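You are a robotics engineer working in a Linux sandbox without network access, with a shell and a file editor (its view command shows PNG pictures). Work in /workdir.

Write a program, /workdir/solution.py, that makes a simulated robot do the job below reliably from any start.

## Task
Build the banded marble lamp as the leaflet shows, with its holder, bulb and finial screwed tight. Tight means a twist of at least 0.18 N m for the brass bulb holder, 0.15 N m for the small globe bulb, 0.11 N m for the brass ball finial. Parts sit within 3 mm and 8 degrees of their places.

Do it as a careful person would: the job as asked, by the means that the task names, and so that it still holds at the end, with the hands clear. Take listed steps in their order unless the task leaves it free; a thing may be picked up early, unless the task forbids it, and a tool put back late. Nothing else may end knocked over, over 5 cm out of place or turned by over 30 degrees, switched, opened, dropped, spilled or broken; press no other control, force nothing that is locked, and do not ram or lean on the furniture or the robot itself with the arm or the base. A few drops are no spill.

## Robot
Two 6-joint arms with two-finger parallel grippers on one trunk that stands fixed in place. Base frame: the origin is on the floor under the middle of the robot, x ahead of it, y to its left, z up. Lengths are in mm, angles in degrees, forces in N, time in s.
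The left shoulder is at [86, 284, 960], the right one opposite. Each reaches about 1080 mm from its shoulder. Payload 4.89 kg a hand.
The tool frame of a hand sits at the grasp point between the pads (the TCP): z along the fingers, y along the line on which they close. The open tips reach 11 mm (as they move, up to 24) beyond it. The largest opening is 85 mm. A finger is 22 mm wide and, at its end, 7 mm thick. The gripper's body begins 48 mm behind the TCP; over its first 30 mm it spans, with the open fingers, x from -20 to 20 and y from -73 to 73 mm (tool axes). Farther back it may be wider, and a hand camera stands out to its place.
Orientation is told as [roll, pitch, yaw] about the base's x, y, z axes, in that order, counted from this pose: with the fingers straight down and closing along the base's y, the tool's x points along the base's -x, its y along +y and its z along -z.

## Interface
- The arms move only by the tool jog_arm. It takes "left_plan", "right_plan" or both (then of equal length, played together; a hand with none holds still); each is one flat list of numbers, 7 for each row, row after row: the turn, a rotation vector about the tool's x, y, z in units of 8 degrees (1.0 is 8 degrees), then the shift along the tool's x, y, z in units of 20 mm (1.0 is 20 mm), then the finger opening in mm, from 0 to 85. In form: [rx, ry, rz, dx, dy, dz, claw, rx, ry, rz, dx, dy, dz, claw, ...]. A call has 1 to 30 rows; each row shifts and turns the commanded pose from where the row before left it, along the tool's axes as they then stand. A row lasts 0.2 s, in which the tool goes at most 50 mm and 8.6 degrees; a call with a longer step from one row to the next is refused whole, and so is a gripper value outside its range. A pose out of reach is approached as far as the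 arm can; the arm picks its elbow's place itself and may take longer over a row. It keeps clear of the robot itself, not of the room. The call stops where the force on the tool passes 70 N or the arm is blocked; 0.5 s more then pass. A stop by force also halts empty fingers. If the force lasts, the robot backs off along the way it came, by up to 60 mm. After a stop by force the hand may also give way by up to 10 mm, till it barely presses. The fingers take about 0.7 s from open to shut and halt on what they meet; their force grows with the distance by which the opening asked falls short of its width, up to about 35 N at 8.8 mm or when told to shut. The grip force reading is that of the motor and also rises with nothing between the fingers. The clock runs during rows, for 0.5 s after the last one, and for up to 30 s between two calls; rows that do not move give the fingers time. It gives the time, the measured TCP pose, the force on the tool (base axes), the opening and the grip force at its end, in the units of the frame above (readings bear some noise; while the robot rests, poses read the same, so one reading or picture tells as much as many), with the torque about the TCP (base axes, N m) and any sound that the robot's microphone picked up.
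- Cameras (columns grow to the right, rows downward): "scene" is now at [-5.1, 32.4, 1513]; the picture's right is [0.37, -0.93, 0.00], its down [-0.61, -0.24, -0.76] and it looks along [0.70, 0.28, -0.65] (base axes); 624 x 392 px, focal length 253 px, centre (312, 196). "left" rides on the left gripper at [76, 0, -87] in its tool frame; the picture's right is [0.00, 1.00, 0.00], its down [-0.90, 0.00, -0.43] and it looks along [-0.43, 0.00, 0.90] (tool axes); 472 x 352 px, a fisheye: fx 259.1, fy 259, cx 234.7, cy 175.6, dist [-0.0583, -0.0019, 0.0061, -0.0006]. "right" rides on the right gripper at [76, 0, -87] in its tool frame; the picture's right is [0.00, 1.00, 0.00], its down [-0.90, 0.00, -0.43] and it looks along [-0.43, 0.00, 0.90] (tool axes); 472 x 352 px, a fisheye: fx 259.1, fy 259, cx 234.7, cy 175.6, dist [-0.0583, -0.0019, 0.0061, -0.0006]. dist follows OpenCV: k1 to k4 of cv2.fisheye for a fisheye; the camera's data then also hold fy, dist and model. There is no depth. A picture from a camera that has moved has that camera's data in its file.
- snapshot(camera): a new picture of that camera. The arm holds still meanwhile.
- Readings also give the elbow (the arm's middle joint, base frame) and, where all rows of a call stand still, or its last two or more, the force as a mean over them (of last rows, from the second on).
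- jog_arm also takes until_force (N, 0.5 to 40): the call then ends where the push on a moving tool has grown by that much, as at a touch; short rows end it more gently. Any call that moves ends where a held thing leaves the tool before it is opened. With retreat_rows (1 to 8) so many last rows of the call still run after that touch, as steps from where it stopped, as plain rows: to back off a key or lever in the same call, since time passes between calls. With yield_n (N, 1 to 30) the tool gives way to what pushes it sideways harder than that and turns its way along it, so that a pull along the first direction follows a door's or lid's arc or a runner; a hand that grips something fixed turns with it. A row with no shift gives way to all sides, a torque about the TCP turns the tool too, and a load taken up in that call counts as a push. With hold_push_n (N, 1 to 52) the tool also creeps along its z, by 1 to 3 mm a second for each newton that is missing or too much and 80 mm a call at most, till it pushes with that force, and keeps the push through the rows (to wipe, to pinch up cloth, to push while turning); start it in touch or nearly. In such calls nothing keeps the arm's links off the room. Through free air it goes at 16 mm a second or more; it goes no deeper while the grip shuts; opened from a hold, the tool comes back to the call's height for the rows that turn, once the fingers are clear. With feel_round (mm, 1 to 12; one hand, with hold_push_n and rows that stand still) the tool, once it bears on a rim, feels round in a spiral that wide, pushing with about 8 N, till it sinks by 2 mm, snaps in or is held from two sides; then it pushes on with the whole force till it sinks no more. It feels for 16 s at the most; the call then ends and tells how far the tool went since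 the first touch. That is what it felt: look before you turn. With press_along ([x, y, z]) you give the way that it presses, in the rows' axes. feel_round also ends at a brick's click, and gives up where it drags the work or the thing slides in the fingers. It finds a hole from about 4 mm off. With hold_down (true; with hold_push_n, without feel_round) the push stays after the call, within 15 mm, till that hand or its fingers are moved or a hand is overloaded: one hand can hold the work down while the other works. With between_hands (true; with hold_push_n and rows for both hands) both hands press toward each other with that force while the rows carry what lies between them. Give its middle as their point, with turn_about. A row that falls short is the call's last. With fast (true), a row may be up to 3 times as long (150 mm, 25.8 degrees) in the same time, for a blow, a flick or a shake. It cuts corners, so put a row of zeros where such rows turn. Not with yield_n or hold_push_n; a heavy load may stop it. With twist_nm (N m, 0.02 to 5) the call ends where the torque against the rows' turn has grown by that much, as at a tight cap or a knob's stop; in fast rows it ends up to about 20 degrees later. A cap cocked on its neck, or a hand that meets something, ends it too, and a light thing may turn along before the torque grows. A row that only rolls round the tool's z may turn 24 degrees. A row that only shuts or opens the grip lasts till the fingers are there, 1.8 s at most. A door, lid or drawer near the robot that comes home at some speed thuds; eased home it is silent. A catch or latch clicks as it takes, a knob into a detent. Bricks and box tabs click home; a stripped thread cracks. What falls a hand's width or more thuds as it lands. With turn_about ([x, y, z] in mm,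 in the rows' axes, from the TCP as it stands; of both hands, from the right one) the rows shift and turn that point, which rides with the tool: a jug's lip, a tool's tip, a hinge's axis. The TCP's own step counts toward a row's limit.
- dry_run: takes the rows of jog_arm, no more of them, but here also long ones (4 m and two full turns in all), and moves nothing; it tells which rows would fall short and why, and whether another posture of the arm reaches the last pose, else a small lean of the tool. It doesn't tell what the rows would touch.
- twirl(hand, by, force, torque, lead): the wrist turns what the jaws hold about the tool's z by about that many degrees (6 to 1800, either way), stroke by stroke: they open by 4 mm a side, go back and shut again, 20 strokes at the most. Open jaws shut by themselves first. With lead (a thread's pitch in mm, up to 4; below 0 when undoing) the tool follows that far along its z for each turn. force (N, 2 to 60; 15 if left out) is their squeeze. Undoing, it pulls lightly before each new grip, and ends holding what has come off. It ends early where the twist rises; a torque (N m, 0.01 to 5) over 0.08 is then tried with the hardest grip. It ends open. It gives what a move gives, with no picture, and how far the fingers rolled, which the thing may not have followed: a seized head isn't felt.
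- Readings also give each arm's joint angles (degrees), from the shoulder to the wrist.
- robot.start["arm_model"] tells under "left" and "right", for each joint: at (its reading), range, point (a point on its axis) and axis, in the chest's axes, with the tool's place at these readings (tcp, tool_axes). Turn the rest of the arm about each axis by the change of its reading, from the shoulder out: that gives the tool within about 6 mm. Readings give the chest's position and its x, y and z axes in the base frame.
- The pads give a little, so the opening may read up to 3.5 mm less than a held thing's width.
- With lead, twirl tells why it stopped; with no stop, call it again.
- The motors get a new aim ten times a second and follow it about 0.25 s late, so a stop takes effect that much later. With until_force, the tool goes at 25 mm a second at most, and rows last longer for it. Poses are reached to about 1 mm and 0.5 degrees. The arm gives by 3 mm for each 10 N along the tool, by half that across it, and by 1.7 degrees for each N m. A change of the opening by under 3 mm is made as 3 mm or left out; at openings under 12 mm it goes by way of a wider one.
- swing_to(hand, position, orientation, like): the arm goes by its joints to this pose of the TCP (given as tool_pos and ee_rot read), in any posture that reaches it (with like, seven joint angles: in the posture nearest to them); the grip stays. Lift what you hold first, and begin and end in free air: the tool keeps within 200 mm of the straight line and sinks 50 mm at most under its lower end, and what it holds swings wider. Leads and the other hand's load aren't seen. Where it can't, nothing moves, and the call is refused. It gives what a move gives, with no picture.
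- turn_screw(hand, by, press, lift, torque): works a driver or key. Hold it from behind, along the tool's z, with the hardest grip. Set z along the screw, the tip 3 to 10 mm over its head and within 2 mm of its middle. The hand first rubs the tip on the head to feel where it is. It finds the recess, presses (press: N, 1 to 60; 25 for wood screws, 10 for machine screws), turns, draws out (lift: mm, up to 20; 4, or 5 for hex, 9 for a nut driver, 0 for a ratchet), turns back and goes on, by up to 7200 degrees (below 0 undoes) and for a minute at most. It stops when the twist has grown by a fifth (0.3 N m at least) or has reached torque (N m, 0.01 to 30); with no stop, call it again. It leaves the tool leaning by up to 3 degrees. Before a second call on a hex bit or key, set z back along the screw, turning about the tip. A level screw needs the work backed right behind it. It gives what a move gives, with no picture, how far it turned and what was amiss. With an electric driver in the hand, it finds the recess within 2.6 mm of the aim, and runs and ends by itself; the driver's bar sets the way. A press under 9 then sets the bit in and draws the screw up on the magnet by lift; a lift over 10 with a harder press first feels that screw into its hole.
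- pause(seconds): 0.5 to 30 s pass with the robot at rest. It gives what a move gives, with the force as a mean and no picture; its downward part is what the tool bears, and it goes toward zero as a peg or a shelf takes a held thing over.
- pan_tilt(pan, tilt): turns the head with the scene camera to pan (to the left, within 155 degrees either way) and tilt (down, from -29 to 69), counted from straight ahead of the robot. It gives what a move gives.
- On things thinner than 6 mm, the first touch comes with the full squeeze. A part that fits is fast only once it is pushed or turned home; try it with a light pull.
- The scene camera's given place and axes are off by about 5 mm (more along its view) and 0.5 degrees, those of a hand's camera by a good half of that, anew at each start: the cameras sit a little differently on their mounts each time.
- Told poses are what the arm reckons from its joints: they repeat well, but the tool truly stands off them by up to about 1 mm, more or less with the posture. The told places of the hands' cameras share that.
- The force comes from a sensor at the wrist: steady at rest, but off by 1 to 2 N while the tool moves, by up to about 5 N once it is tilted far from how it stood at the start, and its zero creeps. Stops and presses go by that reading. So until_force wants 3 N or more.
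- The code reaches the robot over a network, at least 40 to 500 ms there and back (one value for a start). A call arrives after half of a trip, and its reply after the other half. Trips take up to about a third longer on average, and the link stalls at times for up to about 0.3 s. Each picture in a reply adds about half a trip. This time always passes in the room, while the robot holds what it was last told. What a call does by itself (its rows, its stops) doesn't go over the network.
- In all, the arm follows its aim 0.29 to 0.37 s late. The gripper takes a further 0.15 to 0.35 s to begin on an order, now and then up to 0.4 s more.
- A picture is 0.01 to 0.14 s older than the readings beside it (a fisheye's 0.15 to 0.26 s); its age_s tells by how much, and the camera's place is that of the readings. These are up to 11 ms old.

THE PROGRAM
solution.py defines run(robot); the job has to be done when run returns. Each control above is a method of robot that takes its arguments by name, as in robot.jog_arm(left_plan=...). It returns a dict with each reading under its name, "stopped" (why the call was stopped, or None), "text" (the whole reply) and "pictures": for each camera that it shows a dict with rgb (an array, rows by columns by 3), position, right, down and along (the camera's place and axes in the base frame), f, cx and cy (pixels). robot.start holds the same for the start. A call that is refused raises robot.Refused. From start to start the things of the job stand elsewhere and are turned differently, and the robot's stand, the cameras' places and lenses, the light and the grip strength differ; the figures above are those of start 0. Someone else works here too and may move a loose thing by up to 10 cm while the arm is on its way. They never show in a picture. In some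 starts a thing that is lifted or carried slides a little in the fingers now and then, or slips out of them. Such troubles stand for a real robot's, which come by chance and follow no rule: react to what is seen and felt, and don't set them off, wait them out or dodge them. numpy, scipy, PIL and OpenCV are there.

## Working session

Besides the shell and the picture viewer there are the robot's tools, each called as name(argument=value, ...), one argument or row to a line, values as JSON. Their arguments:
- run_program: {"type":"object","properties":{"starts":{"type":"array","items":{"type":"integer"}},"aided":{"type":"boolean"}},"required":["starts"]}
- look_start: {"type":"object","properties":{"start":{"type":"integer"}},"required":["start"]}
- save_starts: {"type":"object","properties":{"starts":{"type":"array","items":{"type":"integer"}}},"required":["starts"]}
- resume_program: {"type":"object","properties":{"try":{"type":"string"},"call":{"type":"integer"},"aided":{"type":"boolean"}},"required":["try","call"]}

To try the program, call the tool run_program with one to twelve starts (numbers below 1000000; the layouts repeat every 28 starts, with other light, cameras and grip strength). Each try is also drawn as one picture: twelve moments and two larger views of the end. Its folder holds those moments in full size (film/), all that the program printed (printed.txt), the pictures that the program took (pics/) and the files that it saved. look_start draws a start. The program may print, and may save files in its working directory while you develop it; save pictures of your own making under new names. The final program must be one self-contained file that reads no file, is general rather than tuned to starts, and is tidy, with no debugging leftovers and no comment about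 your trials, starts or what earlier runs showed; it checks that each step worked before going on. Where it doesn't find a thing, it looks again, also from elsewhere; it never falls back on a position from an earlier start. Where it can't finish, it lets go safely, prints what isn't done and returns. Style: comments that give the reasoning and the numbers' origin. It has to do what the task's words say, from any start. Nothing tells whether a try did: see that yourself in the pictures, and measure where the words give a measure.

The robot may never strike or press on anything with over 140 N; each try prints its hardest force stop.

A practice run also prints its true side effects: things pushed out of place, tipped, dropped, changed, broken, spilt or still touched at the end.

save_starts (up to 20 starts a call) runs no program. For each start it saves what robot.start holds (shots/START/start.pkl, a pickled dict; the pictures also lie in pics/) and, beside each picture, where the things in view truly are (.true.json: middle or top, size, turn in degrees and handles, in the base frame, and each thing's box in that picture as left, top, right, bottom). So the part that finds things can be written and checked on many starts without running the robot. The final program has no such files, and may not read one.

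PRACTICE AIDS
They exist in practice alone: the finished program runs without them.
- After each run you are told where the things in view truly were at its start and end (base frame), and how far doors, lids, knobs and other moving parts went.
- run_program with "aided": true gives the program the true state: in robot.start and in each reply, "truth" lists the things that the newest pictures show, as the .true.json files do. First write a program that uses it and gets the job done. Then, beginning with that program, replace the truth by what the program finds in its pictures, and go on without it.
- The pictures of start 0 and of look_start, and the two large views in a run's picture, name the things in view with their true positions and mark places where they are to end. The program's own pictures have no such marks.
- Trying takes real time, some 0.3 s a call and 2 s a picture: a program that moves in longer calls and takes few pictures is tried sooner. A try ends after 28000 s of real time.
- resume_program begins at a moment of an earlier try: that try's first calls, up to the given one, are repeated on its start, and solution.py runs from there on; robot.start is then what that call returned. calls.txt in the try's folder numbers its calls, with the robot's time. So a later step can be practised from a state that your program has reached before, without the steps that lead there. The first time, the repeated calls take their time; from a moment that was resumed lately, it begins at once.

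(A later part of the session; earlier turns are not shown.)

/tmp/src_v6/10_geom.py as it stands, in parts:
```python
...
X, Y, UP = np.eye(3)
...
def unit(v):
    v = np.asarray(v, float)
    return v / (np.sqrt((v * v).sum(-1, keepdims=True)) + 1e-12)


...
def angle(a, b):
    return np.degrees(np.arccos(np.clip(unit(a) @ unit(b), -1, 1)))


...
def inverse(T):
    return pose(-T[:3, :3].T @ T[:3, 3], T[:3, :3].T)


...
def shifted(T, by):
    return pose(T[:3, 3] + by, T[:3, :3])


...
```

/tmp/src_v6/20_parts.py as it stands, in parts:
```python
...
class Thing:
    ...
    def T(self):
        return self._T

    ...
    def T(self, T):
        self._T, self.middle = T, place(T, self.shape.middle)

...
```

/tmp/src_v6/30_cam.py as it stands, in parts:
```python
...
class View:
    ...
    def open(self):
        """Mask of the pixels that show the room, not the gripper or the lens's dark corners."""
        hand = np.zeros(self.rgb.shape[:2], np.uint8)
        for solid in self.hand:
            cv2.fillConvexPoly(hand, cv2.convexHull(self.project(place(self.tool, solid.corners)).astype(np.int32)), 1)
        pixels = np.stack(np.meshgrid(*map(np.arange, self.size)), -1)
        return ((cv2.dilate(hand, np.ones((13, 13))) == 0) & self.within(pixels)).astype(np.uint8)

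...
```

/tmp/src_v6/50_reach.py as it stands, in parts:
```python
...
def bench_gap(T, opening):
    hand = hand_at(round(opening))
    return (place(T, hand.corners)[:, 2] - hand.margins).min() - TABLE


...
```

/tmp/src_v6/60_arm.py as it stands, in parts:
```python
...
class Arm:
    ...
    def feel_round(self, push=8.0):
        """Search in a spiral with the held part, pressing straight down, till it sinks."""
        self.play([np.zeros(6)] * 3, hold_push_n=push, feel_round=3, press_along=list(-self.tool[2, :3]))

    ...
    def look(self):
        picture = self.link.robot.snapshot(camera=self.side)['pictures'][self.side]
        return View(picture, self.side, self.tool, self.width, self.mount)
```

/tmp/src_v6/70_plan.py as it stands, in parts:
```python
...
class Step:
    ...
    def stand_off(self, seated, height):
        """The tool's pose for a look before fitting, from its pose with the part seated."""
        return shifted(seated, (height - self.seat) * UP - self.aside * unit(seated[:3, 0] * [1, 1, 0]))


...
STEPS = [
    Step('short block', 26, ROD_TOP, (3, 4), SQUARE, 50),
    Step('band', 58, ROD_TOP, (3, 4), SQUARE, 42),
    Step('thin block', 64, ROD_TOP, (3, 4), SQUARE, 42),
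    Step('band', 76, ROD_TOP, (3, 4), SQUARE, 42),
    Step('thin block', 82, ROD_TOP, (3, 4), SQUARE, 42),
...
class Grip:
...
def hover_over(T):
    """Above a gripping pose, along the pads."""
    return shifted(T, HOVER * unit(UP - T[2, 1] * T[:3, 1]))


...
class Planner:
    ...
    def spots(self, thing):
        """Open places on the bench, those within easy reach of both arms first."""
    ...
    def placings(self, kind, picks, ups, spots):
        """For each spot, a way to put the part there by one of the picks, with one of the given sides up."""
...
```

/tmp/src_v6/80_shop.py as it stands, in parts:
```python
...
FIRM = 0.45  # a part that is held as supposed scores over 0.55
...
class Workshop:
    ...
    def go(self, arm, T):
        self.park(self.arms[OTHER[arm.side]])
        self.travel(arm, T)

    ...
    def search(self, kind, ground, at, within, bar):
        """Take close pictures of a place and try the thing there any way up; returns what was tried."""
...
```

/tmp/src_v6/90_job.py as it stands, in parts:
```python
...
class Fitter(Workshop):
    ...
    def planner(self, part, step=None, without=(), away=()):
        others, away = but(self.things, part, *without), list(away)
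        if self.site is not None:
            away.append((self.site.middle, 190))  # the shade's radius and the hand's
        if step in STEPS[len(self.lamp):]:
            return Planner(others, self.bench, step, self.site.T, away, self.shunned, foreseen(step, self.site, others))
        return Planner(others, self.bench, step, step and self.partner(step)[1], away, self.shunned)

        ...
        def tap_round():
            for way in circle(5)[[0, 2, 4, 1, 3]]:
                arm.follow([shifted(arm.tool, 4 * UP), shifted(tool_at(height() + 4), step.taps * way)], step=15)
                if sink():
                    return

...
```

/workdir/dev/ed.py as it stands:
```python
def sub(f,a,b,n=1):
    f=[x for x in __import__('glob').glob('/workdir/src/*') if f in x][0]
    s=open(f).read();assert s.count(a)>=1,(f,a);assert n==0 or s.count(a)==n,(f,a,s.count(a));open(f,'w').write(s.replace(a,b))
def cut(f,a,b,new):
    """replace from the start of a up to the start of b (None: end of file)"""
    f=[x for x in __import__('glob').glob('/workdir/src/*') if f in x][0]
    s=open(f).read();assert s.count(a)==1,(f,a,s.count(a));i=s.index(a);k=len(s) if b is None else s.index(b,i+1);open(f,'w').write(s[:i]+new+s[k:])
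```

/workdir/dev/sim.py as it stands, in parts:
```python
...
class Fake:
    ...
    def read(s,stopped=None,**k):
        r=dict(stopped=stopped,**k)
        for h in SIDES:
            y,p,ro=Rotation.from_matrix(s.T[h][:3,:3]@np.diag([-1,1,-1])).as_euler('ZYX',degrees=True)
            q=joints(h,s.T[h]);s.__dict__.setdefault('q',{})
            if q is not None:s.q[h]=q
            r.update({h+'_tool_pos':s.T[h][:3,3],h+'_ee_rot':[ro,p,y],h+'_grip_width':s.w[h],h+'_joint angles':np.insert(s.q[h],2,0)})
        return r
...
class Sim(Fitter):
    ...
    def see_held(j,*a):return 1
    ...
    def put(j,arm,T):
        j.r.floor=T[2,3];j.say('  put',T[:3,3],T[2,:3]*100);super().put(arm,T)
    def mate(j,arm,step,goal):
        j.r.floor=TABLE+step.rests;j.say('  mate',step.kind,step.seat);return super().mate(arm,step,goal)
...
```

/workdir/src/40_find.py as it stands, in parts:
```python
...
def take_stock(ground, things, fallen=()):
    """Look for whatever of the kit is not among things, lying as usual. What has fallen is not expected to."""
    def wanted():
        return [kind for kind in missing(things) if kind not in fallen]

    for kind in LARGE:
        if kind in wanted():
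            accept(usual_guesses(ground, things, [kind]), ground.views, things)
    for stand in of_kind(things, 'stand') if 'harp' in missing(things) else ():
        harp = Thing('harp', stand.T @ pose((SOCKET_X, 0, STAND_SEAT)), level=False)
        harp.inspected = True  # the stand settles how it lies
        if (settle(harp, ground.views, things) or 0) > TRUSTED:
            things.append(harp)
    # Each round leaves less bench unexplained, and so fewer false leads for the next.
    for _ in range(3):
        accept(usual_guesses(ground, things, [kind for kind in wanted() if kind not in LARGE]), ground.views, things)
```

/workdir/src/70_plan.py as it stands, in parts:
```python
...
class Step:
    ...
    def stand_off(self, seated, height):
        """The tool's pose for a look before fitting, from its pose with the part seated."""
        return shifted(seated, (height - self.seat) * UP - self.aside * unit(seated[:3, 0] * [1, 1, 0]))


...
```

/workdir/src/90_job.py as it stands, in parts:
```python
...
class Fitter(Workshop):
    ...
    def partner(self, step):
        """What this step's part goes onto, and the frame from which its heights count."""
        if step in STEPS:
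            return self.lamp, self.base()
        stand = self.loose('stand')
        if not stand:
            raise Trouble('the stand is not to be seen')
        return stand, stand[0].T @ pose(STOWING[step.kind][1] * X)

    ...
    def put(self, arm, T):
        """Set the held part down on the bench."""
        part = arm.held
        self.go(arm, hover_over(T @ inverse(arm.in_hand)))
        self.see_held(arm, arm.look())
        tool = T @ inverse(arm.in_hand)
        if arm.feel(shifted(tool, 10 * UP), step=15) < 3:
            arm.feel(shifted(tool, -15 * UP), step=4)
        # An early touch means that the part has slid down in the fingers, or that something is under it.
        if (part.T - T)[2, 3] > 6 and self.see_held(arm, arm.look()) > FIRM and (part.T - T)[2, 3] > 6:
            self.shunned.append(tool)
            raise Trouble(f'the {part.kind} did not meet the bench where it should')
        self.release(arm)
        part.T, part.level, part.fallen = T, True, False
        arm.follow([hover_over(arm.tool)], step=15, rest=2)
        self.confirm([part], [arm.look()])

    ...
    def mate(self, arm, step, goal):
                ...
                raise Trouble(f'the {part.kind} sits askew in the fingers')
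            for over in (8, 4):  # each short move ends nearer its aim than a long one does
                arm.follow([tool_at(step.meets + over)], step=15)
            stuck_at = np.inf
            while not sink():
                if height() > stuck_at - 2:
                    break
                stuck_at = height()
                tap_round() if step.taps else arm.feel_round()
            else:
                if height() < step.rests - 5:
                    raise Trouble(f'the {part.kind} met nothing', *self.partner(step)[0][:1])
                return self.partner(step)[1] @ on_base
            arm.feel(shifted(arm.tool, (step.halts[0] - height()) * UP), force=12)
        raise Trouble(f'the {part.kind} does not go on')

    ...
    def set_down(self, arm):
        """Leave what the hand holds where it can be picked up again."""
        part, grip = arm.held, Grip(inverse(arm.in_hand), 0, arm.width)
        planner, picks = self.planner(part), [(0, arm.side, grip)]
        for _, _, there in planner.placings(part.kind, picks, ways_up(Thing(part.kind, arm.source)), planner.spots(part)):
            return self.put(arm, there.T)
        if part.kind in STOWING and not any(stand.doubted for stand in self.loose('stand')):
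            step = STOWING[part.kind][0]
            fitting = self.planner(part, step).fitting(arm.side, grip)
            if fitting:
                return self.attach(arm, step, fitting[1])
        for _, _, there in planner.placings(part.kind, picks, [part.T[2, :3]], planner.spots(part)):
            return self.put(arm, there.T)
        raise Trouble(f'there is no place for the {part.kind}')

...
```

```bash
cd /workdir/src; cat 50_reach.py
```

```text
# ======================================================================================
# Reach and clearance. The link lengths are those of robot.start["arm_model"]; the right
# arm is the left one mirrored.
# ======================================================================================

SIDES = ('left', 'right')
SHOULDER_AT = np.array([60.0, 420.0, 960.0])
UPPER_ARM, FOREARM, WRIST_ASIDE, WRIST_AHEAD, HAND = 425.0, 392.0, 134.0, 100.0, 242.0
# Plans stay inside the told ranges, and away from a stretched elbow or a straight wrist. That
# leaves slack for the corrections that a closer look brings.
JOINTS_LOW = np.array([-120, -82, 18, -54, 24, -164])
JOINTS_HIGH = np.array([120, 100, 152, 261, 156, 164])
SLACK = 10.0
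MIRROR = {'left': np.eye(4), 'right': np.diag([1.0, -1, 1, 1])}


def shoulder(side):
    return place(MIRROR[side], SHOULDER_AT)


def joints(side, T, slack=0.0):
    """Joint angles for a tool pose, elbow up, or None if the arm cannot take it."""
    T = MIRROR[side] @ T @ MIRROR[side]
    x, z = T[:3, 0], T[:3, 2]
    wrist = T[:3, 3] - HAND * z - SHOULDER_AT
    out = np.hypot(wrist[0], wrist[1])
    if out < 2 * WRIST_ASIDE:
        return None
    swing = bearing(wrist) + np.degrees(np.arcsin(WRIST_ASIDE / out))
    ahead = heading(swing)
    lean = np.arctan2(-z @ ahead, -z[2])
    link = np.cos(lean) * ahead - np.sin(lean) * UP
    wrist = wrist - WRIST_AHEAD * link
    a, b = wrist @ ahead, wrist[2]
    cosine = (a * a + b * b - UPPER_ARM ** 2 - FOREARM ** 2) / (2 * UPPER_ARM * FOREARM)
    if abs(cosine) > 1:
        return None
    bend = np.arccos(cosine)
    lift = np.arctan2(a, b) - np.arctan2(FOREARM * np.sin(bend), UPPER_ARM + FOREARM * cosine)
    sway = np.arccos(np.clip(-z @ heading(swing + 90), -1, 1))
    q = np.r_[-swing, np.degrees([lift, bend, lift + bend - lean, sway, np.arctan2(x @ cross(z, link), -x @ link)])]
    return q if (q >= JOINTS_LOW - slack).all() and (q <= JOINTS_HIGH + slack).all() else None


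def posture(side, q):
    """The tool's pose at these joint angles, and the arm's axis from the elbow to the gripper."""
    ahead, aside = heading(-q[0]), heading(90 - q[0])
    lift, bend, back, sway, roll = np.radians(q[1:])
    lean = lift + bend - back
    link = np.cos(lean) * ahead - np.sin(lean) * UP
    z = -np.sin(sway) * (np.sin(lean) * ahead + np.cos(lean) * UP) - np.cos(sway) * aside
    x = np.sin(roll) * cross(z, link) - np.cos(roll) * link
    elbow = SHOULDER_AT + UPPER_ARM * (np.sin(lift) * ahead + np.cos(lift) * UP)
    forearm_end = elbow + FOREARM * (np.sin(lift + bend) * ahead + np.cos(lift + bend) * UP)
    first = forearm_end - WRIST_ASIDE * aside
    second = first + WRIST_AHEAD * link
    T = pose(second + HAND * z, np.column_stack([x, cross(z, x), z]))
    # Each wrist housing juts out beyond its joint.
    bones = np.array([(elbow, forearm_end), (forearm_end + 20 * aside, first), (first - 20 * link, second),
                      (second - 25 * z, second + 105 * z)])
    spine = bones[:, :1] + np.linspace(0, 1, 9)[:, None] * (bones[:, 1:] - bones[:, :1])
    return MIRROR[side] @ T @ MIRROR[side], place(MIRROR[side], spine.reshape(-1, 3))


def strain(q):
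    """A cost for reaching far across, and for nearing a stretch, a straight wrist or the end of the roll."""
    return max(0, q[0] - 30) / 6 + max(0, 40 - q[2]) / 12 + max(0, abs(q[4] - 90) - 45) / 15 + max(0, abs(q[5]) - 155) / 15


def hand_down(yaw=0.0, pitch=0.0, roll=0.0):
    """The tool's axes for an orientation as the robot tells it."""
    return turn(UP, yaw) @ turn(Y, pitch) @ turn(X, roll) @ np.diag([-1, 1, -1])


def spine_of(side, q):
    """Points along the arm and the hand."""
    T, spine = posture(side, q)
    return np.vstack([spine, place(T, [(0, 0, -80), (0, 0, -20), (60, 0, -100)])])


# One arm works at a time. The other waits short of the bench, about where the arms start.
OTHER = {'left': 'right', 'right': 'left'}
PARK = {side: pose(place(MIRROR[side], (500, 500, 1100)), hand_down()) for side in SIDES}
PARKED = {side: spine_of(side, joints(side, PARK[side])) for side in SIDES}


def box(low, high):
    return np.array(list(itertools.product(*zip(low, high))), float)


# Round the points of a spine: the forearm's 66 mm and the wrist housings' 42 mm, with a margin.
ARM_RADII = np.repeat([79.0, 55.0, 55.0, 52.0], 9)


class Hand:
    """The whole hand at one opening. Parts farther from the fingertips get more margin."""

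    def __init__(self, opening):
        body = np.vstack([39 * circle(12) + z * UP for z in (-92, -150)])
        bulk = [body, box((-60, -22, -125), (-30, 22, -82)), box((66, -14, -118), (99, 14, -82)),
                box((30, -12, -130), (90, 12, -110))]
        solids = gripper(opening) + [Solid(corners) for corners in bulk]
        margins = [0, 0, 1, 2, 2] * 2 + [2] + [3] * len(bulk)
        most = max(len(solid.planes) for solid in solids)
        self.planes = np.array([np.resize(solid.planes, (most, 4)) - [0, 0, 0, margin] for solid, margin in zip(solids, margins)])
        self.corners = np.vstack([solid.corners for solid in solids])
        self.margins = np.concatenate([[margin] * len(solid.corners) for solid, margin in zip(solids, margins)])

    def distance(self, points):
        points = points[(abs(points - [15, 0, -60]) < [115, 110, 120]).all(1)]
        if not len(points):
            return 30.0
        return (self.planes[..., :3] @ points.T + self.planes[..., 3:]).max(1).min()


hand_at = functools.cache(Hand)


def bench_gap(T, opening):
    hand = hand_at(round(opening))
    return (place(T, hand.corners)[:, 2] - hand.margins).min() - TABLE


def hand_gap(T, opening, things):
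    """The room between the hand and the nearest thing, counted up to 30 mm."""
    hand = hand_at(round(opening))
    corners, centre, gap = place(T, hand.corners), place(T, (15, 0, -60)), 30.0
    for thing in things:
        if np.linalg.norm(thing.middle - centre) < thing.shape.radius + 140:
            near = np.linalg.norm(corners - thing.middle, axis=1) < thing.shape.radius + 15
            if near.any():
                gap = min(gap, (thing.shape.distance(place(inverse(thing.T), corners[near])) - hand.margins[near]).min())
            gap = min(gap, hand.distance(place(inverse(T) @ thing.T, thing.shape.skin)))
    return gap


def arm_gap(spine, things):
    gap = (spine[:, 2] - ARM_RADII)[spine[:, 0] > GRID_LOW[0]].min(initial=np.inf) - TABLE
    for thing in things:
        near = np.linalg.norm(spine - thing.middle, axis=1) < thing.shape.radius + ARM_RADII + 15
        if near.any():
            points = place(inverse(thing.T), spine[near])
            # Wide faces have no skin points, and planes alone misjudge corners: ask both.
            distances = np.minimum(cdist(points, thing.shape.skin).min(1), 1.4 * thing.shape.distance(points))
            gap = min(gap, (distances - ARM_RADII[near]).min())
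    return gap


def load_gap(load, things):
    """The room between a carried thing and the others."""
    return min([30.0] + [-overlap(load, thing) for thing in things])


def free(side, T, opening, things, margin):
    """Whether the arm reaches the pose and everything of it stays that far from the things."""
    q = joints(side, T)
    if q is None or bench_gap(T, opening) < 0.5 or hand_gap(T, opening, things) < margin:
        return False
    spine = posture(side, q)[1]
    return arm_gap(spine, things) >= 0 and cdist(spine, PARKED[OTHER[side]]).min() > 165


def between(a, b, step=np.inf, degrees=np.inf):
    """Poses on the straight way from a to b, b included, no farther apart than given."""
    by, spin = b[:3, 3] - a[:3, 3], turn_vector(b[:3, :3] @ a[:3, :3].T)
    n = int(max(1, np.ceil(np.linalg.norm(by) / step), np.ceil(np.linalg.norm(spin) / degrees)))
    return [pose(a[:3, 3] + by * k / n, turn(spin, k / n) @ a[:3, :3]) for k in range(1, n + 1)]


def backed(T, by=55.0):
    return shifted(T, -by * T[:3, 2])


def ascent(side, T, height):
    """Poses from T up to a height, drawn toward the shoulder as far as the reach demands; None if out of reach."""
    inward, poses, pull = unit((shoulder(side) - T[:3, 3]) * [1, 1, 0]), [T], 0
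    slack = 0 if joints(side, T) is not None else SLACK
    for above in between(T, shifted(T, (height - T[2, 3]) * UP), 20) if height > T[2, 3] else ():
        while joints(side, shifted(above, pull * inward), slack) is None:
            pull += 8
            if pull > 260:
                return None
        poses.append(shifted(above, pull * inward))
    return poses if joints(side, T, SLACK) is not None else None


def sweep(side, a, b):
    """Poses from a to b with the joints turning evenly, so that the roll never passes its stop."""
    qa, qb = joints(side, a, SLACK), joints(side, b, SLACK)
    n = int(max(1, np.ceil(abs(qb - qa).max() / 8), np.ceil(np.linalg.norm(b[:3, 3] - a[:3, 3]) / 32)))
    poses = []
    for t in np.arange(1, n + 1) / n:
        T = posture(side, qa + t * (qb - qa))[0]
        straight = pose(a[:3, 3] + t * (b[:3, 3] - a[:3, 3]), T[:3, :3])
        poses.append(straight if joints(side, straight, SLACK / 2) is not None else T)
    return poses


def route(side, start, goal, opening, things, other_spine, load=None):
    """A way through free air: up, across at the lowest height that clears everything, and down.

    load is the carried thing's kind and its pose in the tool frame.
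    """
    def room(T):
        q = joints(side, T, SLACK)
        if q is None:
            return -np.inf
        spine = posture(side, q)[1]
        gap = min(bench_gap(T, opening), hand_gap(T, opening, things), arm_gap(spine, things) + 10,
                  cdist(spine, other_spine).min() - 130)
        if load is not None:
            carried = Thing(load[0], T @ load[1])
            gap = min(gap, load_gap(carried, things), carried.clearance)
        return gap

    ends = [(T[:3, 3], room(T)) for T in (start, goal)]

    def passes(poses):
        # 15 mm cover the arm's sway and the survey's errors; near its ends a way need be no better than they are.
        return all(room(T) >= min([15.0] + [gap - 2 + np.linalg.norm((T[:3, 3] - p) * [0.1, 0.1, 0.02]) for p, gap in ends
                                            if np.isfinite(gap)]) for T in poses[1::2] + poses[::2])

    heights = np.r_[min(start[2, 3], goal[2, 3]), np.arange(max(start[2, 3], goal[2, 3]), 1290, 35)]
    if load is None and np.linalg.norm((goal - start)[:2, 3]) > 120:
        # A load stays low, in case it falls. An empty hand passes over any loose thing, wherever that now is.
        heights = np.unique(np.maximum(heights, TABLE + ROD_TOP + 35))
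    # Under an overhang the hand first has to draw back along its fingers.
    for out, into, height in itertools.product((0, 100), (0, 100), heights):
        up, down = ascent(side, backed(start, out), height), ascent(side, backed(goal, into), height)
        if up and down:
            # Each leg ends with a pose twice, so that the arm, which lags, does not cut the corner.
            poses = (between(start, up[0], 20) if out else []) + up[not out:] + up[-1:] + sweep(side, up[-1], down[-1]) + down[::-1]
            poses += down[:1] + between(down[0], goal, 20) if into else []
            if passes(poses):
                return poses
    return None
```

```bash
cd /workdir/dev; cat > /tmp/e.py <<'E'
from ed import *
sub('70_plan',"""        return shifted(seated, (height - self.seat) * UP - self.aside * unit(seated[:3, 0] * [1, 1, 0]))
""","""        # Leaning by over 45 degrees, the hand has its camera behind the part, which then hides more of what lies ahead.
        aside = self.aside * (1.8 if angle(seated[:3, 2], -UP) > 45 else 1)
        return shifted(seated, (height - self.seat) * UP - aside * unit(seated[:3, 0] * [1, 1, 0]))
""")
sub('90_job',"""        if (part.T - T)[2, 3] > 6 and self.see_held(arm, arm.look()) > FIRM and (part.T - T)[2, 3] > 6:
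            self.shunned.append(tool)
""","""        if early() and self.see_held(arm, arm.look()) > FIRM and early():
            self.shunned.append(tool)
""")
sub('90_job',"""        part = arm.held
        self.go(arm, hover_over(T @ inverse(arm.in_hand)))
        self.see_held(arm, arm.look())
""","""        part, as_picked = arm.held, T @ inverse(arm.in_hand)

        def early():
            # One picture tells little of depth, so the fingertips and the grip as it was taken have to agree with it.
            return min((part.T - T)[2, 3], (arm.tool - as_picked)[2, 3], bench_gap(arm.tool, arm.width) + 2) > 6

        self.go(arm, hover_over(as_picked))
        self.see_held(arm, arm.look())
""")
sub('90_job',"""        for _, _, there in planner.placings(part.kind, picks, [part.T[2, :3]], planner.spots(part)):
            return self.put(arm, there.T)
""","""        # Else it goes down just as it hangs, till it or the fingertips touch.
        sunk = max(0, 1 + part.clearance - bench_gap(arm.tool, grip.opening))
        picks = [(0, arm.side, Grip(inverse(part.T) @ shifted(arm.tool, sunk * UP), 0, arm.width))]
        for _, _, there in planner.placings(part.kind, picks, [part.T[2, :3]], planner.spots(part)):
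            return self.put(arm, there.T)
""")
sub('90_job',"""                tap_round() if step.taps else arm.feel_round()
""","""                search()
""")
sub('90_job',"""        for _ in range(3):
            self.go(arm, step.stand_off(""","""        search = tap_round if step.taps else arm.feel_round
        for _ in range(3):
            self.go(arm, step.stand_off(""")
sub('90_job',"""        part = arm.held
        seat = self.mate(arm, step, goal)
""","""        part = arm.held
        self.shunned.append(step.stand_off(goal @ inverse(arm.in_hand), step.halts[0]))  # till the part is home
        seat = self.mate(arm, step, goal)
        self.shunned.pop()
""")
E
python3 /tmp/e.py; cat sim.py | head -120; cat simall.sh; cat x_one.py
```

```text
"""Offline kinematic sim of the planning logic with perfect perception. sim.py [-v] [-d dropchance] seeds..."""
from dv import *
import traceback
np.set_printoptions(precision=0)
BENCH=np.unpackbits(pickle.load(open(sorted(glob.glob('/workdir/runs/020_start28/ck*'))[-1],'rb'))['bench']).reshape(GRID_SIZE)
def first_ck(run):
    ns=sorted(int(f.split('ck')[-1][:-4]) for f in glob.glob(f'/workdir/runs/{run}/ck*'))
    return next(S for S in (pickle.load(open(f'/workdir/runs/{run}/ck{n}.pkl','rb')) for n in ns) if S['things'])
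def real_worlds():
    W={}
    for f in sorted(glob.glob('/workdir/runs/0[2-9]*_start*/ck0.pkl')):
        run=f.split('/')[-2];W.setdefault(int(run.split('start')[1])%28,[]).append(run)
    return W
REAL=real_worlds()
def make_world(s,rng):
    for run in REAL.get(s%28,[]):
        S=first_ck(run)
        if len(S['things'])==len(KIT): return [Thing(d['kind'],d['T'],d['level']) for d in S['things']],np.unpackbits(S['bench']).reshape(GRID_SIZE)
    TH=true_things(s,('foot','short block','tall block','thin block','band','shade','peg board','stand','harp'))
    st,hp=of_kind(TH,'stand')[0],of_kind(TH,'harp')[0]
    if (hp.middle-st.middle)@st.T[:3,0]<0: st.T=st.T@pose(R=turn(UP,180))
    hp.T=st.T@pose((SOCKET_X,0,STAND_SEAT))
    for t in truth(s):
        if t['kind'] in('holder','bulb','finial','saddle'):
            best=None
            for k in range(200):
                az=rng.uniform(0,360)
                if t['kind']=='saddle':
                    R=turn(heading(az),t['tilt'])@turn(UP,t['yaw']);c=Thing('saddle',pose(np.array(t['centre'])-R@SHAPES['saddle'].middle,R),t['tilt']<2)
                else: c=lying_thing(t['kind'],t['centre'],az,t['tilt'])
                low=place(c.T,c.shape.corners)[:,2].min()-TABLE
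                o=max(max(overlap(c,x) for x in TH),-low)
                if best is None or o<best[0]:best=o,c
                if o<0.5:break
            TH.append(best[1])
    return TH,BENCH
class Fake:
    Refused=type('Refused',(Exception,),{})
    def __init__(s):
        s.T={h:PARK[h] for h in SIDES};s.w={h:85. for h in SIDES};s.t=0;s.grip=0;s.start=s.read()
    def read(s,stopped=None,**k):
        r=dict(stopped=stopped,**k)
        for h in SIDES:
            y,p,ro=Rotation.from_matrix(s.T[h][:3,:3]@np.diag([-1,1,-1])).as_euler('ZYX',degrees=True)
            q=joints(h,s.T[h]);s.__dict__.setdefault('q',{})
            if q is not None:s.q[h]=q
            r.update({h+'_tool_pos':s.T[h][:3,3],h+'_ee_rot':[ro,p,y],h+'_grip_width':s.w[h],h+'_joint angles':np.insert(s.q[h],2,0)})
        return r
    def jog_arm(s,left_plan=None,right_plan=None,until_force=None,**k):
        h='left' if left_plan else 'right';rows=np.reshape(left_plan or right_plan,(-1,7));arm=s.job.arms[h];s.t+=.2*len(rows)+1
        for r in rows:
            T=s.T[h]@pose(r[3:6]*20,turn(r[:3]*8,1))
            s.w[h]=s.grip if r[6]==0 else r[6]
            if arm.held is not None and until_force and T[2,3]<s.T[h][2,3]-.01:
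                under=s.floor-(T@arm.in_hand)[2,3]
                if under>0: s.T[h]=shifted(T,under*UP);return s.read('as much as was asked')
            s.T[h]=T
            if joints(h,T,SLACK) is None: s.job.say('   UNREACHABLE',h,T[:3,3]);s.job.bad+=1
            if arm.held is not None and not until_force and s.job.rng.random()<s.job.chance: s.job.drop(arm);s.w[h]=s.grip=0;return s.read('the held thing left the tool')
        return s.read()
    def twirl(s,hand,by,**k):
        s.w[hand]+=8;s.t+=60;return s.read('torque asked for',**{'fingers rolled':5000})
Arm.look=lambda s:None
class Sim(Fitter):
    def __init__(j,seed,verbose,chance=0):
        j.r=Fake();super().__init__(j.r);j.r.job=j;j.rng=np.random.default_rng(seed);j.world,j.bench=make_world(seed,j.rng)
        j.verbose,j.chance,j.picks,j.bad,j.log,j.troubles=verbose,chance,0,0,[],[];j.things=list(j.world)
    def say(j,*a):
        j.log.append(' '.join(map(str,a)))
        if j.verbose:print(f'{time.process_time():.1f}',*a)
    def survey(j):
        views=j.overview();j.say('survey',len(views))
        if len(views)<9:j.bad+=1
        if len(j.lamp)==1:j.lamp=[]
        j.things=list(j.world)
        for t in j.things:t.doubted=False
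        j.lost=[]
    def confirm(j,*a):pass
    def find_on_lamp(j,*a):t=j.lost.pop();t.score=1;return t
    def vanished(j,*a):return []
    def see_held(j,*a):return 1
    def inspect(j,t):
        if not(t.inspected or t.level and t.kind!='holder'):
            if len(j.views_from(viewpoints(t.middle,175,j.things,2)))<2:j.say('   FEW VIEWS',t.kind);j.bad+=1
        t.inspected=True
    def drop(j,arm):
        t=arm.held;rests=[UP]*3+[-UP]*(t.kind not in('finial','shade','foot','band','thin block'))+[X,Y]*('block' in t.kind)
        if t.kind=='saddle':rests=[UP,UP,-UP,tipped(119,Y)]
        elif t.kind in ON_ITS_SIDE:rests=[tipped(ON_ITS_SIDE[t.kind],a) for a in (X,Y)]*2+([] if t.kind=='bulb' else rests[2:4])
        if t.kind=='harp':rests=[tipped(85,Y)]
        if t.kind=='foot':rests=[UP]
        p=(j.r.T[arm.side]@arm.in_hand)[:3,3]*[1,1,0];rest=Rest(t.kind,rests[j.rng.integers(len(rests))],360).T
        for k in range(500):
            c=Thing(t.kind,shifted(turned(rest,turn(UP,j.rng.uniform(0,360)),np.zeros(3)),p+np.r_[j.rng.normal(0,15+k/4,2),0]))
            if max(overlap(c,x) for x in j.world if x is not t)<0 and j.bench[tuple(np.clip(cell_of(c.middle),0,np.subtract(GRID_SIZE,1)))]:break
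        j.world[j.world.index(t)]=c;j.say('DROP',t.kind,c.middle[:2],(c.T[2,:3]).round().astype(int))
    def pick(j,arm,part,grip):
        if j.chance and j.rng.random()<.06 and part.kind!='harp' and part.T[2,3]<TABLE+30 and not(part.kind=='bulb' and upright(part)):
            for k in range(200):
                rest=Rest(part.kind,UP if upright(part) else tipped(ON_ITS_SIDE.get(part.kind,0)),360).T
                c=Thing(part.kind,shifted(turned(rest,turn(UP,j.rng.uniform(0,360)),np.zeros(3)),part.middle*[1,1,0]+heading(j.rng.uniform(0,360))*j.rng.uniform(30,100)))
                if max(overlap(c,x) for x in j.world if x is not part)<-3 and room_map(j.bench,[])[tuple(np.clip(cell_of(c.middle),0,np.subtract(GRID_SIZE,1)))]>c.shape.radius*.8:
                    j.world[j.world.index(part)]=c;j.say('DROP moved',c.kind,c.middle);raise Trouble('slipped/moved')
        j.picks+=1;j.r.grip=grip.width;j.say('pick',part.kind,arm.side,grip.lean,part.middle);super().pick(arm,part,grip)
    def push(j,arm,part,first,last):
        j.r.grip=0;j.say('PUSH',part.kind,arm.side,part.middle,(last-first)[:3,3],first[:3,2]*100);j.pushed=True
        v=(last-first)[:3,3];c=Thing(part.kind,shifted(part.T,v-6*unit(v)));j.world[j.world.index(part)]=c;super().push(arm,part,first,last)
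    def put(j,arm,T):
        j.r.floor=T[2,3];j.say('  put',T[:3,3],T[2,:3]*100);super().put(arm,T)
    def mate(j,arm,step,goal):
        j.r.floor=TABLE+step.rests;j.say('  mate',step.kind,step.seat);return super().mate(arm,step,goal)
    def finish(j):
        try:
            j.clear_hands()
            for arm in j.arms.values():j.park(arm)
        except Trouble as e:j.say('FINISH',e);j.bad+=1
import builtins,dv
def spy_print(*a,**k):
    if 'looking again' in str(a[0]):SIM.troubles.append(str(a[0]).replace('; looking again',''));SIM.say('TROUBLE',*a)
dv.__dict__["print"]=spy_print
#!/bin/bash
# simall.sh from to [opts]
cd /workdir/dev; export OMP_NUM_THREADS=1 OPENBLAS_NUM_THREADS=1; a=$1; b=$2; shift 2
timeout 570 python3 sim.py "$@" $(seq $a 2 $b) > /tmp/a.txt 2>&1 & timeout 570 python3 sim.py "$@" $(seq $((a+1)) 2 $b) > /tmp/b.txt 2>&1; wait
sort -n /tmp/a.txt /tmp/b.txt > /tmp/all.txt
grep -v "OK .*bad 0  " /tmp/all.txt | grep -v "OK .*bad 0 $" | cut -c1-260 | head -40
awk '/OK/{n++;p+=$4;c+=$8;if($8+0>m)m=$8+0} END{print n" of "NR" ok, picks "p/n", cpu "c/n" max "m}' /tmp/all.txt
def MAIN(j):
    for _ in range(MOVES):
        try: j.next_move()
        except Trouble as t: print(t); j.clear_hands(); j.survey()
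MOVES=1Traceback (most recent call last):
  File "/tmp/e.py", line 1, in <module>
    from ed import *
ModuleNotFoundError: No module named 'ed'
```

```bash
cd /workdir/dev; cat >> /tmp/e.py <<'E'
sub('90_job',"""        seat = self.mate(arm, step, goal)
        self.shunned.pop()
""","""        seat = self.mate(arm, step, goal)
        self.shunned.pop()
""")
sub('90_job',"""        if step in STEPS:
            self.lamp.append(part)
        arm.follow""","""        if step in STEPS:
            self.lamp.append(part)
            self.shunned.clear()  # the next part starts with every pose open to it
        arm.follow""")
E
PYTHONPATH=/workdir/dev python3 /tmp/e.py; ./simall.sh 0 27
```

```text
3 OK   picks 19 sim 1058s cpu 18s bad 0 {'the left arm finds no free way': 1} 
28 of 28 ok, picks 18.4286, cpu 21.2143 max 33
```

```bash
cd /workdir/src; cat 40_find.py; cat ../dev/build.sh; ls; python3 -m pyflakes --version; python3 -m vulture --version
```

```text
# ======================================================================================
# Finding things: all views are laid over each other on level planes above the bench.
# An edge adds up only on the plane at its true height.
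# ======================================================================================

CELL, LEVEL = 2.5, 4.0  # grid pitch across and between the planes
GRID_LOW, GRID_SIZE = np.array([500.0, -520.0]), (288, 592)  # what the two arms can reach of the bench


def cell_of(points):
    return np.round((np.asarray(points)[..., :2] - GRID_LOW) / CELL).astype(int)


def cell_on_grid(point):
    return tuple(np.clip(cell_of(point), 0, np.subtract(GRID_SIZE, 1)))


def footprint(thing):
    return cv2.convexHull(cell_of(place(thing.T, thing.shape.corners))[:, ::-1].astype(np.int32))


def disc(radius):
    return cv2.getStructuringElement(cv2.MORPH_ELLIPSE, (2 * int(radius / CELL) + 1,) * 2)


class Ground:
    def __init__(self, views):
        self.views, self.levels = views, {}
        seen, green = np.zeros((2,) + GRID_SIZE, np.float32)
        for view, (pixels, weight) in zip(views, self.laid(6.0)):
            seen += weight
            green += weight * view.sample(view.green, pixels)
        # A cell is bare if a third of its views show green: the others may be looking past a thing.
        self.bare = (green > 0.17 * seen + 0.05).astype(np.uint8)
        self.bench = np.zeros(GRID_SIZE, np.uint8)
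        count, labels, stats, _ = cv2.connectedComponentsWithStats(cv2.erode(self.bare, disc(5)))
        if count > 1:
            largest = (labels == 1 + stats[1:, cv2.CC_STAT_AREA].argmax()).astype(np.uint8)
            cv2.fillConvexPoly(self.bench, cv2.convexHull(cv2.findNonZero(largest)), 1)

    def laid(self, height):
        """For each view: the pixel of every cell on this plane, and how much that view counts there."""
        axes = [low + CELL * (4 * np.arange(n // 4) + 1.5) for low, n in zip(GRID_LOW, GRID_SIZE)]
        points = np.stack(np.meshgrid(*axes, [TABLE + height], indexing='ij'), -1)[:, :, 0]
        for view in self.views:
            nearness = np.minimum(400 / np.linalg.norm(points - view.T[:3, 3], axis=-1), 1) ** 3
            pixels, nearness = (cv2.resize(a.astype(np.float32), GRID_SIZE[::-1]) for a in (view.project(points), nearness))
            yield pixels, nearness * cv2.remap(view.open, pixels, None, cv2.INTER_NEAREST)

    def edges(self, level):
        """Mean edge on a plane: its size is the strength, its phase twice the normal's angle."""
        if level not in self.levels:
            total, seen = np.zeros(GRID_SIZE + (2,), np.float32), np.full(GRID_SIZE, 0.3, np.float32)
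            channels = np.ones((1, 3), np.float32)
            for view, (pixels, weight) in zip(self.views, self.laid(level * LEVEL)):
                image = view.sample(view.image, pixels)
                gx, gy = (cv2.Sobel(image, -1, *order, scale=1 / 8) for order in ((0, 1), (1, 0)))
                xx, yy, xy = (cv2.transform(a * b, channels) for a, b in ((gx, gx), (gy, gy), (gx, gy)))
                share = weight / (xx + yy + EDGE_SLOPE ** 2)
                total[..., 0] += share * (xx - yy)
                total[..., 1] += share * 2 * xy
                seen += weight
            self.levels[level] = (total / seen[..., None]).view(np.complex64).ravel()
        return self.levels[level]

    def covered(self, but=()):
        """Cells of the bench that are not bare, leaving out the footprints of some things."""
        cells = cv2.dilate(1 - self.bare, disc(8)) & self.bench
        for thing in but:
            cv2.fillConvexPoly(cells, footprint(thing), 0)
        return cells

    def patches(self, things):
        """The middles of places that the things do not explain: something lies there, or no view reaches them."""
        cells = cv2.morphologyEx(self.covered(things), cv2.MORPH_OPEN, disc(13))
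        return [np.r_[GRID_LOW + CELL * middle[::-1], TABLE] for middle in cv2.connectedComponentsWithStats(cells)[3][1:]]

    def match(self, shape, T, cells):
        """How well the shape's outline from above lies on edges, with its middle over each cell."""
        points, tangents = shape.contours(place(inverse(T), 5000 * UP))
        points, tangents = place(T, points), tangents @ T[:3, :3].T
        # Steep lines belong to no plane, and the planes are only kept for low things and rims.
        keep = (abs(tangents[:, 2]) < 0.7) & ((points[:, 2] < TABLE + 62) | (abs(tangents[:, 2]) < 0.05))
        keep = np.flatnonzero(keep)[::max(1, keep.sum() // 40)]
        offsets = np.round(points[keep, :2] / CELL).astype(int) @ [GRID_SIZE[1], 1]
        phases = -np.exp(-2j * np.arctan2(tangents[keep, 1], tangents[keep, 0])).astype(np.complex64)
        # Each direction counts alike, so that a long board is also placed by its short ends.
        weights = 1 / (np.maximum(np.outer(phases, phases.conj()).real, 0) ** 2).sum(1)
        phases *= weights / weights.sum()
        levels = np.round((points[keep, 2] - TABLE) / LEVEL).astype(int)
        total = np.zeros(len(cells), np.complex64)
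        for offset, phase, level in zip(offsets, phases, levels):
            total += self.edges(level).take(cells + offset, mode='clip') * phase
        score, inside = total.real.copy(), place(T, shape.core)
        inside = inside[inside[:, 2] < TABLE + 50][:8 if shape.radius < 60 else None]
        if len(inside) and not shape.airy:
            offsets = np.round(inside[:, :2] / CELL).astype(int) @ [GRID_SIZE[1], 1]
            score -= 0.7 * self.bare.take(cells + offsets[:, None], mode='clip').mean(0)
        return score

    def guesses(self, kind, rests, mask, count, apart=40, beside=()):
        """The best poses for a kind of thing: its middle on the mask, so many degrees apart, and not inside those beside it."""
        shape, cells, found = SHAPES[kind], np.flatnonzero(mask), []
        for rest in rests if len(cells) else ():
            # Yaw steps move the outline's far ends by about two cells.
            reach = np.linalg.norm(place(rest.T, shape.corners)[:, :2], axis=1).max()
            for yaw in np.arange(0, rest.period, np.degrees(2.2 * CELL / reach)):
                T = turned(rest.T, turn(UP, yaw), np.zeros(3))
                score = self.match(shape, T, cells)
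                for _ in range(min(count, 4)):
                    best = score.argmax()
                    at = np.divmod(cells[best], GRID_SIZE[1])
                    found.append((score[best], shifted(T, np.r_[GRID_LOW + CELL * np.array(at), 0]), rest))
                    score[(abs(cells // GRID_SIZE[1] - at[0]) < 7) & (abs(cells % GRID_SIZE[1] - at[1]) < 7)] = -1
        kept = []
        for score, T, rest in sorted(found, key=lambda f: -f[0])[:1500]:
            guess = Thing(kind, T, rest.level)
            if (all(np.linalg.norm(guess.middle - other.middle) > 12 or askew(T, other.T) > apart for other in kept)
                    and all(overlap(guess, thing) < 7 for thing in beside)):
                guess.score = score
                kept.append(guess)
                if len(kept) == count:
                    break
        return kept


class Rest:
    """A way of lying: which way in the thing is up, on what height, and after what yaw it repeats."""

    def __init__(self, kind, up, period, height=0.0, level=True):
        shape, R = SHAPES[kind], align(up, UP)
        lowest = (shape.corners @ R.T)[:, 2].min()
        self.T = pose(np.r_[-(R @ shape.middle)[:2], TABLE + height - lowest], R)
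        self.period, self.level = period, level  # level: it lies flat on a known height


def tipped(degrees, toward=X):
    return turn(cross(UP, toward), degrees) @ UP


ROUND_PARTS = ('holder', 'bulb', 'finial', 'shade')
# How far a part's axis is from plumb when it lies on its side; tapers make this differ from 90 degrees.
ON_ITS_SIDE = {'short block': 104, 'thin block': 90, 'tall block': 82, 'saddle': 90, 'holder': 90, 'bulb': 78, 'harp': 85,
               'shade': 90, 'finial': 83}

# How things are expected to lie. The saddle and the bulb may lean on something flat.
USUAL_RESTS = {
    'leaflet': [Rest('leaflet', UP, 360)],
    'peg board': [Rest('peg board', UP, 180)],
    'stand': [Rest('stand', UP, 360)],
    'foot': [Rest('foot', UP, 90)],
    'shade': [Rest('shade', UP, 1)],
    'short block': [Rest('short block', UP, 90)],
    'tall block': [Rest('tall block', UP, 90)],
    'thin block': [Rest('thin block', UP, 90)],
    'band': [Rest('band', UP, 90, height) for height in (PEG_SEAT, 0)],
    'saddle': [Rest('saddle', UP, 180), Rest('saddle', UP, 180, 11, level=False)]
    + [Rest('saddle', tipped(a, toward), 360, level=False) for toward in (X, Y) for a in (12, 23, 34)],
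    'holder': [Rest('holder', X, 180, RIB)],
    'bulb': [Rest('bulb', tipped(a), 360, level=a == 78) for a in (78, 95, 114)],
    'finial': [Rest('finial', tipped(83), 360)],
}


@functools.cache
def any_rests(kind, height):
    """Every way up that a fall may leave, in steps that a fit bridges; what looks alike is left out."""
    most = {'foot': 30, 'band': 90, 'thin block': 90, 'holder': 90}.get(kind, 180)
    towards = {'saddle': (0, 30, 60, 90, 120, 150), 'harp': (90,)}.get(kind, (0,) if kind in ROUND_PARTS else (0, 45))
    ups = [UP, -UP][:1 + (most == 180)] + [tipped(a, heading(toward)) for a in range(15, min(most + 1, 180), 15) for toward in towards]
    return [Rest(kind, up, 360, height, level=False) for up in ups]


def best_views(thing, views, count=5):
    """The views that show most of the thing, and show it largest."""
    core, worth = place(thing.T, thing.shape.core), {}
    for view in views:
        share = (view.within(view.project(core)) & ~view.behind_hand(core, 2)).mean()
        if share > 0.25:
            worth[view] = share / np.linalg.norm(view.T[:3, 3] - thing.middle)
    return sorted(worth, key=worth.get, reverse=True)[:count]


def looks(thing, views, others=()):
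    """Over the thing's visible area: the share of bench green, and how yellow it is."""
    green, yellow = [], []
    for view in views:
        points = place(thing.T, thing.shape.core)
        points = points[view.within(view.project(points))]
        points = points[~view.behind_hand(points, 2) & ~view.behind(points, [t for t in others if t is not thing])]
        if len(points):
            pixels = view.project(points)
            red, _, blue = view.sample(view.rgb, pixels).astype(float).T
            green += list(view.sample(view.green, pixels))
            yellow += list((red - blue) / (red + blue + 20))
    return (np.mean(green), np.mean(yellow)) if green else (0.0, 0.0)


MARBLE = ('short block', 'tall block', 'thin block', 'bulb')
LEAST_YELLOW = {'band': 0.12, 'holder': 0.15, 'finial': 0.15, 'saddle': 0.05}  # flat brass may glare white
LARGE = ('leaflet', 'peg board', 'stand', 'foot', 'shade')
KIT = LARGE + ('harp', 'short block', 'tall block', 'thin block', 'thin block', 'band', 'band', 'band', 'saddle', 'holder', 'bulb', 'finial')
FLAT_TOPS = {'foot': SLAB, 'stand': STAND_SEAT, 'peg board': BOARD}
TRUSTED = 0.42  # right poses score 0.5 to 0.85; wrong ones that nothing else rules out stay under 0.4


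def merit(thing, views, others):
    """Edge support, less what speaks against it: a corner inside the bench, bench showing through, or the wrong colour."""
    share = support([thing], views, others)
    if share is None:
        return None
    share -= 0.08 * max(-thing.clearance - 2, 0)
    if thing.shape.airy:
        return share
    green, yellow = looks(thing, views, others)
    off_colour = yellow - 0.08 if thing.kind in MARBLE else LEAST_YELLOW.get(thing.kind, -1) - yellow
    return share - 1.5 * max(green - 0.04, 0) - 3 * max(off_colour, 0)


def settle(thing, views, others):
    """Fit a loose thing to the views and score it."""
    views = best_views(thing, views)
    if thing.kind == 'shade':
        turn_spokes(thing, views[:2], others)
    fit([thing], views, others, RESTING if thing.level else FREE)
    thing.score = merit(thing, views, others)
    return thing.score


def turn_spokes(shade, views, others):
    trials = [Thing('shade', shade.T @ pose(R=turn(UP, yaw))) for yaw in range(0, 120, 5)]
    others = [thing for thing in others if thing is not shade]
    shade.T = max(trials, key=lambda trial: support([trial], views, others) or 0).T


def turn_stem(thing, views, others):
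    """A ball's outline is the same whichever way its stem points, so all ways are tried."""
    def evidence(trial, count=None):
        # A sum, not a mean, which would favour hiding the stem behind the ball. Chance edges give under 0.25.
        return (edge_marks([trial], views[:count], others) - 0.25).sum()

    centre, others = place(thing.T, BALLS[thing.kind] * UP), [other for other in others if other is not thing]
    ways = [tipped(tilt, toward) for tilt in range(0, 181, 12) for toward in circle(1 + int(30 * np.sin(np.radians(tilt))))]
    trials = [Thing(thing.kind, turned(thing.T, align(thing.T[:3, 2], way), centre)) for way in ways]
    trials = sorted((trial for trial in trials if trial.clearance > -3), key=lambda trial: -evidence(trial, 3))[:5]
    for trial in trials:
        fit([trial], views, others, FREE)
    thing.T = max(trials + [thing], key=evidence).T


def overlap(a, b):
    """How deep two things reach into each other."""
    if np.linalg.norm(a.middle - b.middle) > a.shape.radius + b.shape.radius:
        return -np.inf
    return max(-q.shape.distance(place(inverse(q.T) @ p.T, np.vstack([p.shape.skin, p.shape.core]))).min()
               for p, q in ((a, b), (b, a)))


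def of_kind(things, kind):
    return [thing for thing in things if thing.kind == kind]


def missing(things):
    kinds = list(KIT)
    for thing in things:
        if thing.kind in kinds:
            kinds.remove(thing.kind)
    return kinds


def accept(guesses, views, things, bar=TRUSTED):
    """Add to things the guesses that the views bear out, the surest first."""
    guesses = [guess for guess in guesses if settle(guess, views, things) is not None]
    for guess in sorted(guesses, key=lambda g: -g.score - 0.05 * g.level):
        if guess.kind in missing(things) and all(overlap(guess, thing) < 3.5 for thing in things):
            if guess.kind in BALLS and not guess.level and guess.score > 0.3:
                turn_stem(guess, best_views(guess, views), things)
            # Scored again, since what was accepted meanwhile may hide a part of it.
            if (settle(guess, views, things) or 0) > bar:
                things.append(guess)


def usual_guesses(ground, things, kinds):
    guesses = []
    for kind in dict.fromkeys(kinds):
        # Bands and the saddle may lie on something flat, and the saddle may cover a thin block.
        shared = {'band': ('peg board',), 'saddle': ('peg board', 'stand', 'thin block'), 'thin block': ('saddle',)}
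        mask = ground.covered([thing for thing in things if thing.kind not in shared.get(kind, ())])
        if kind in ('leaflet', 'shade'):  # their middles may show bench, or lie beyond it
            mask = cv2.dilate(mask, disc(70))
            mask[::2] = mask[:, ::2] = 0
        guesses += ground.guesses(kind, USUAL_RESTS.get(kind, ()), mask, 3 if kind in LARGE else 2 + 2 * kinds.count(kind))
    return guesses


def fallen_guesses(ground, things, kind, near, within):
    """Poses any way up round a place: on the bench or leaning on something, and on top of what is flat."""
    shape = SHAPES[kind]
    mask = cv2.circle(np.zeros(GRID_SIZE, np.uint8), cell_of(near)[::-1].tolist(), int((within + shape.radius) / CELL), 1, -1)
    if not shape.airy:
        mask &= ground.covered()
    if shape.radius > 60:
        mask[::2] = mask[:, ::2] = 0
    guesses = ground.guesses(kind, any_rests(kind, 0), mask, 24, 20, things)
    for under in things if kind not in LARGE else ():
        if under.kind in FLAT_TOPS:
            on_it = mask & cv2.fillConvexPoly(np.zeros_like(mask), footprint(under), 1)
            guesses += ground.guesses(kind, any_rests(kind, FLAT_TOPS[under.kind]), on_it, 8, 20, things)
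    return guesses


def take_stock(ground, things, fallen=()):
    """Look for whatever of the kit is not among things, lying as usual. What has fallen is not expected to."""
    def wanted():
        return [kind for kind in missing(things) if kind not in fallen]

    for kind in LARGE:
        if kind in wanted():
            accept(usual_guesses(ground, things, [kind]), ground.views, things)
    for stand in of_kind(things, 'stand') if 'harp' in missing(things) else ():
        harp = Thing('harp', stand.T @ pose((SOCKET_X, 0, STAND_SEAT)), level=False)
        harp.inspected = True  # the stand settles how it lies
        if (settle(harp, ground.views, things) or 0) > TRUSTED:
            things.append(harp)
    # Each round leaves less bench unexplained, and so fewer false leads for the next.
    for _ in range(3):
        accept(usual_guesses(ground, things, [kind for kind in wanted() if kind not in LARGE]), ground.views, things)


#!/bin/bash
# build.sh final | build.sh [resume ckpt|-] [extra.py]
cd /workdir
if [ "$1" = final ]; then cat src/*.py > solution.py; exit; fi
cat src/*.py dev/harness.py > solution.py
[ -n "$1" ] && [ "$1" != - ] && echo "RESUME='/workdir/runs/$1'" >> solution.py
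[ -n "$2" ] && cat dev/$2 >> solution.py
python3 -m py_compile solution.py && echo built
10_geom.py
20_parts.py
30_cam.py
40_find.py
50_reach.py
60_arm.py
70_plan.py
80_shop.py
90_job.py
python3.13: No module named pyflakes
python3.13: No module named vulture
```

```bash
cd /workdir/dev; cat t36.py; cat > unused.py <<'E'
import ast,glob,re,collections
src=''.join(open(f).read() for f in sorted(glob.glob('/workdir/src/*.py')))
t=ast.parse(src)
loads=collections.Counter()
for n in ast.walk(t):
    if isinstance(n,ast.Name) and isinstance(n.ctx,ast.Load): loads[n.id]+=1
    if isinstance(n,ast.Attribute) and isinstance(n.ctx,ast.Load): loads[n.attr]+=1
for n in ast.walk(t):
    if isinstance(n,(ast.FunctionDef,ast.ClassDef)) and not loads[n.name] and not n.name.startswith('__'): print('unused def',n.name)
    if isinstance(n,ast.Attribute) and isinstance(n.ctx,ast.Store) and not loads[n.attr]: print('unused attr',n.attr)
    if isinstance(n,(ast.Import,ast.ImportFrom)):
        for a in n.names:
            if not loads[a.asname or a.name]: print('unused import',a.name)
    if isinstance(n,ast.FunctionDef):
        used={m.id for m in ast.walk(n) if isinstance(m,ast.Name) and isinstance(m.ctx,ast.Load)}
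        for a in n.args.args:
            if a.arg not in used and a.arg!='self': print('unused arg',n.name,a.arg)
        for m in ast.walk(n):
            if isinstance(m,ast.Name) and isinstance(m.ctx,ast.Store) and m.id not in used and m.id!='_': print('unused local',n.name,m.id)
for n in t.body:
    if isinstance(n,ast.Assign):
        for m in ast.walk(n.targets[0]):
            if isinstance(m,ast.Name) and not loads[m.id]: print('unused const',m.id)
L=[len(l) for l in src.split('\n')]
print(len(L),'lines; >120:',sum(l>120 for l in L),'>130:',sum(l>130 for l in L),'>135',sum(l>135 for l in L),max(L))
E
python3 unused.py
```

```text
from lk import *
ims=[]
for run in sorted(glob.glob(f'/workdir/runs/{sys.argv[1]}_start*')):
    LL=looks_of(run.split('/')[-1]);lf=None
    for L in LL:
        c=[t for t in things_of(L) if t.kind=='leaflet']
        if c: lf=c[0];break
    if lf is None: print(run,'none');continue
    a,b=np.meshgrid(np.linspace(0,1,330),np.linspace(0,1,230))
    P=place(lf.T,(np.array([125,210,269])+a[...,None]*np.array([0,-420,0])+b[...,None]*np.array([-125,0,-269])))
    best=None
    for L in LL[:13]:
        v=view_of(L);u=v.project(P);ok=v.within(u)&(v.sample(v.open,u)>0)
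        area=ok.mean()**2*abs(np.cross(u[0,-1]-u[-1,0],u[0,0]-u[-1,-1]))
        if best is None or area>best[0]:best=area,v,u
    ims.append(label(cv2.remap(best[1].rgb,best[2].astype(np.float32),None,cv2.INTER_CUBIC),run[-2:]))
grid(ims,4)
unused def run
2421 lines; >120: 54 >130: 14 >135 4 141
```

```bash
cd /workdir/dev; python3 t36.py 027 2>/dev/null; cp /tmp/m.png /tmp/m1.png; python3 t36.py 030 2>/dev/null
```

```text
(no output)
```

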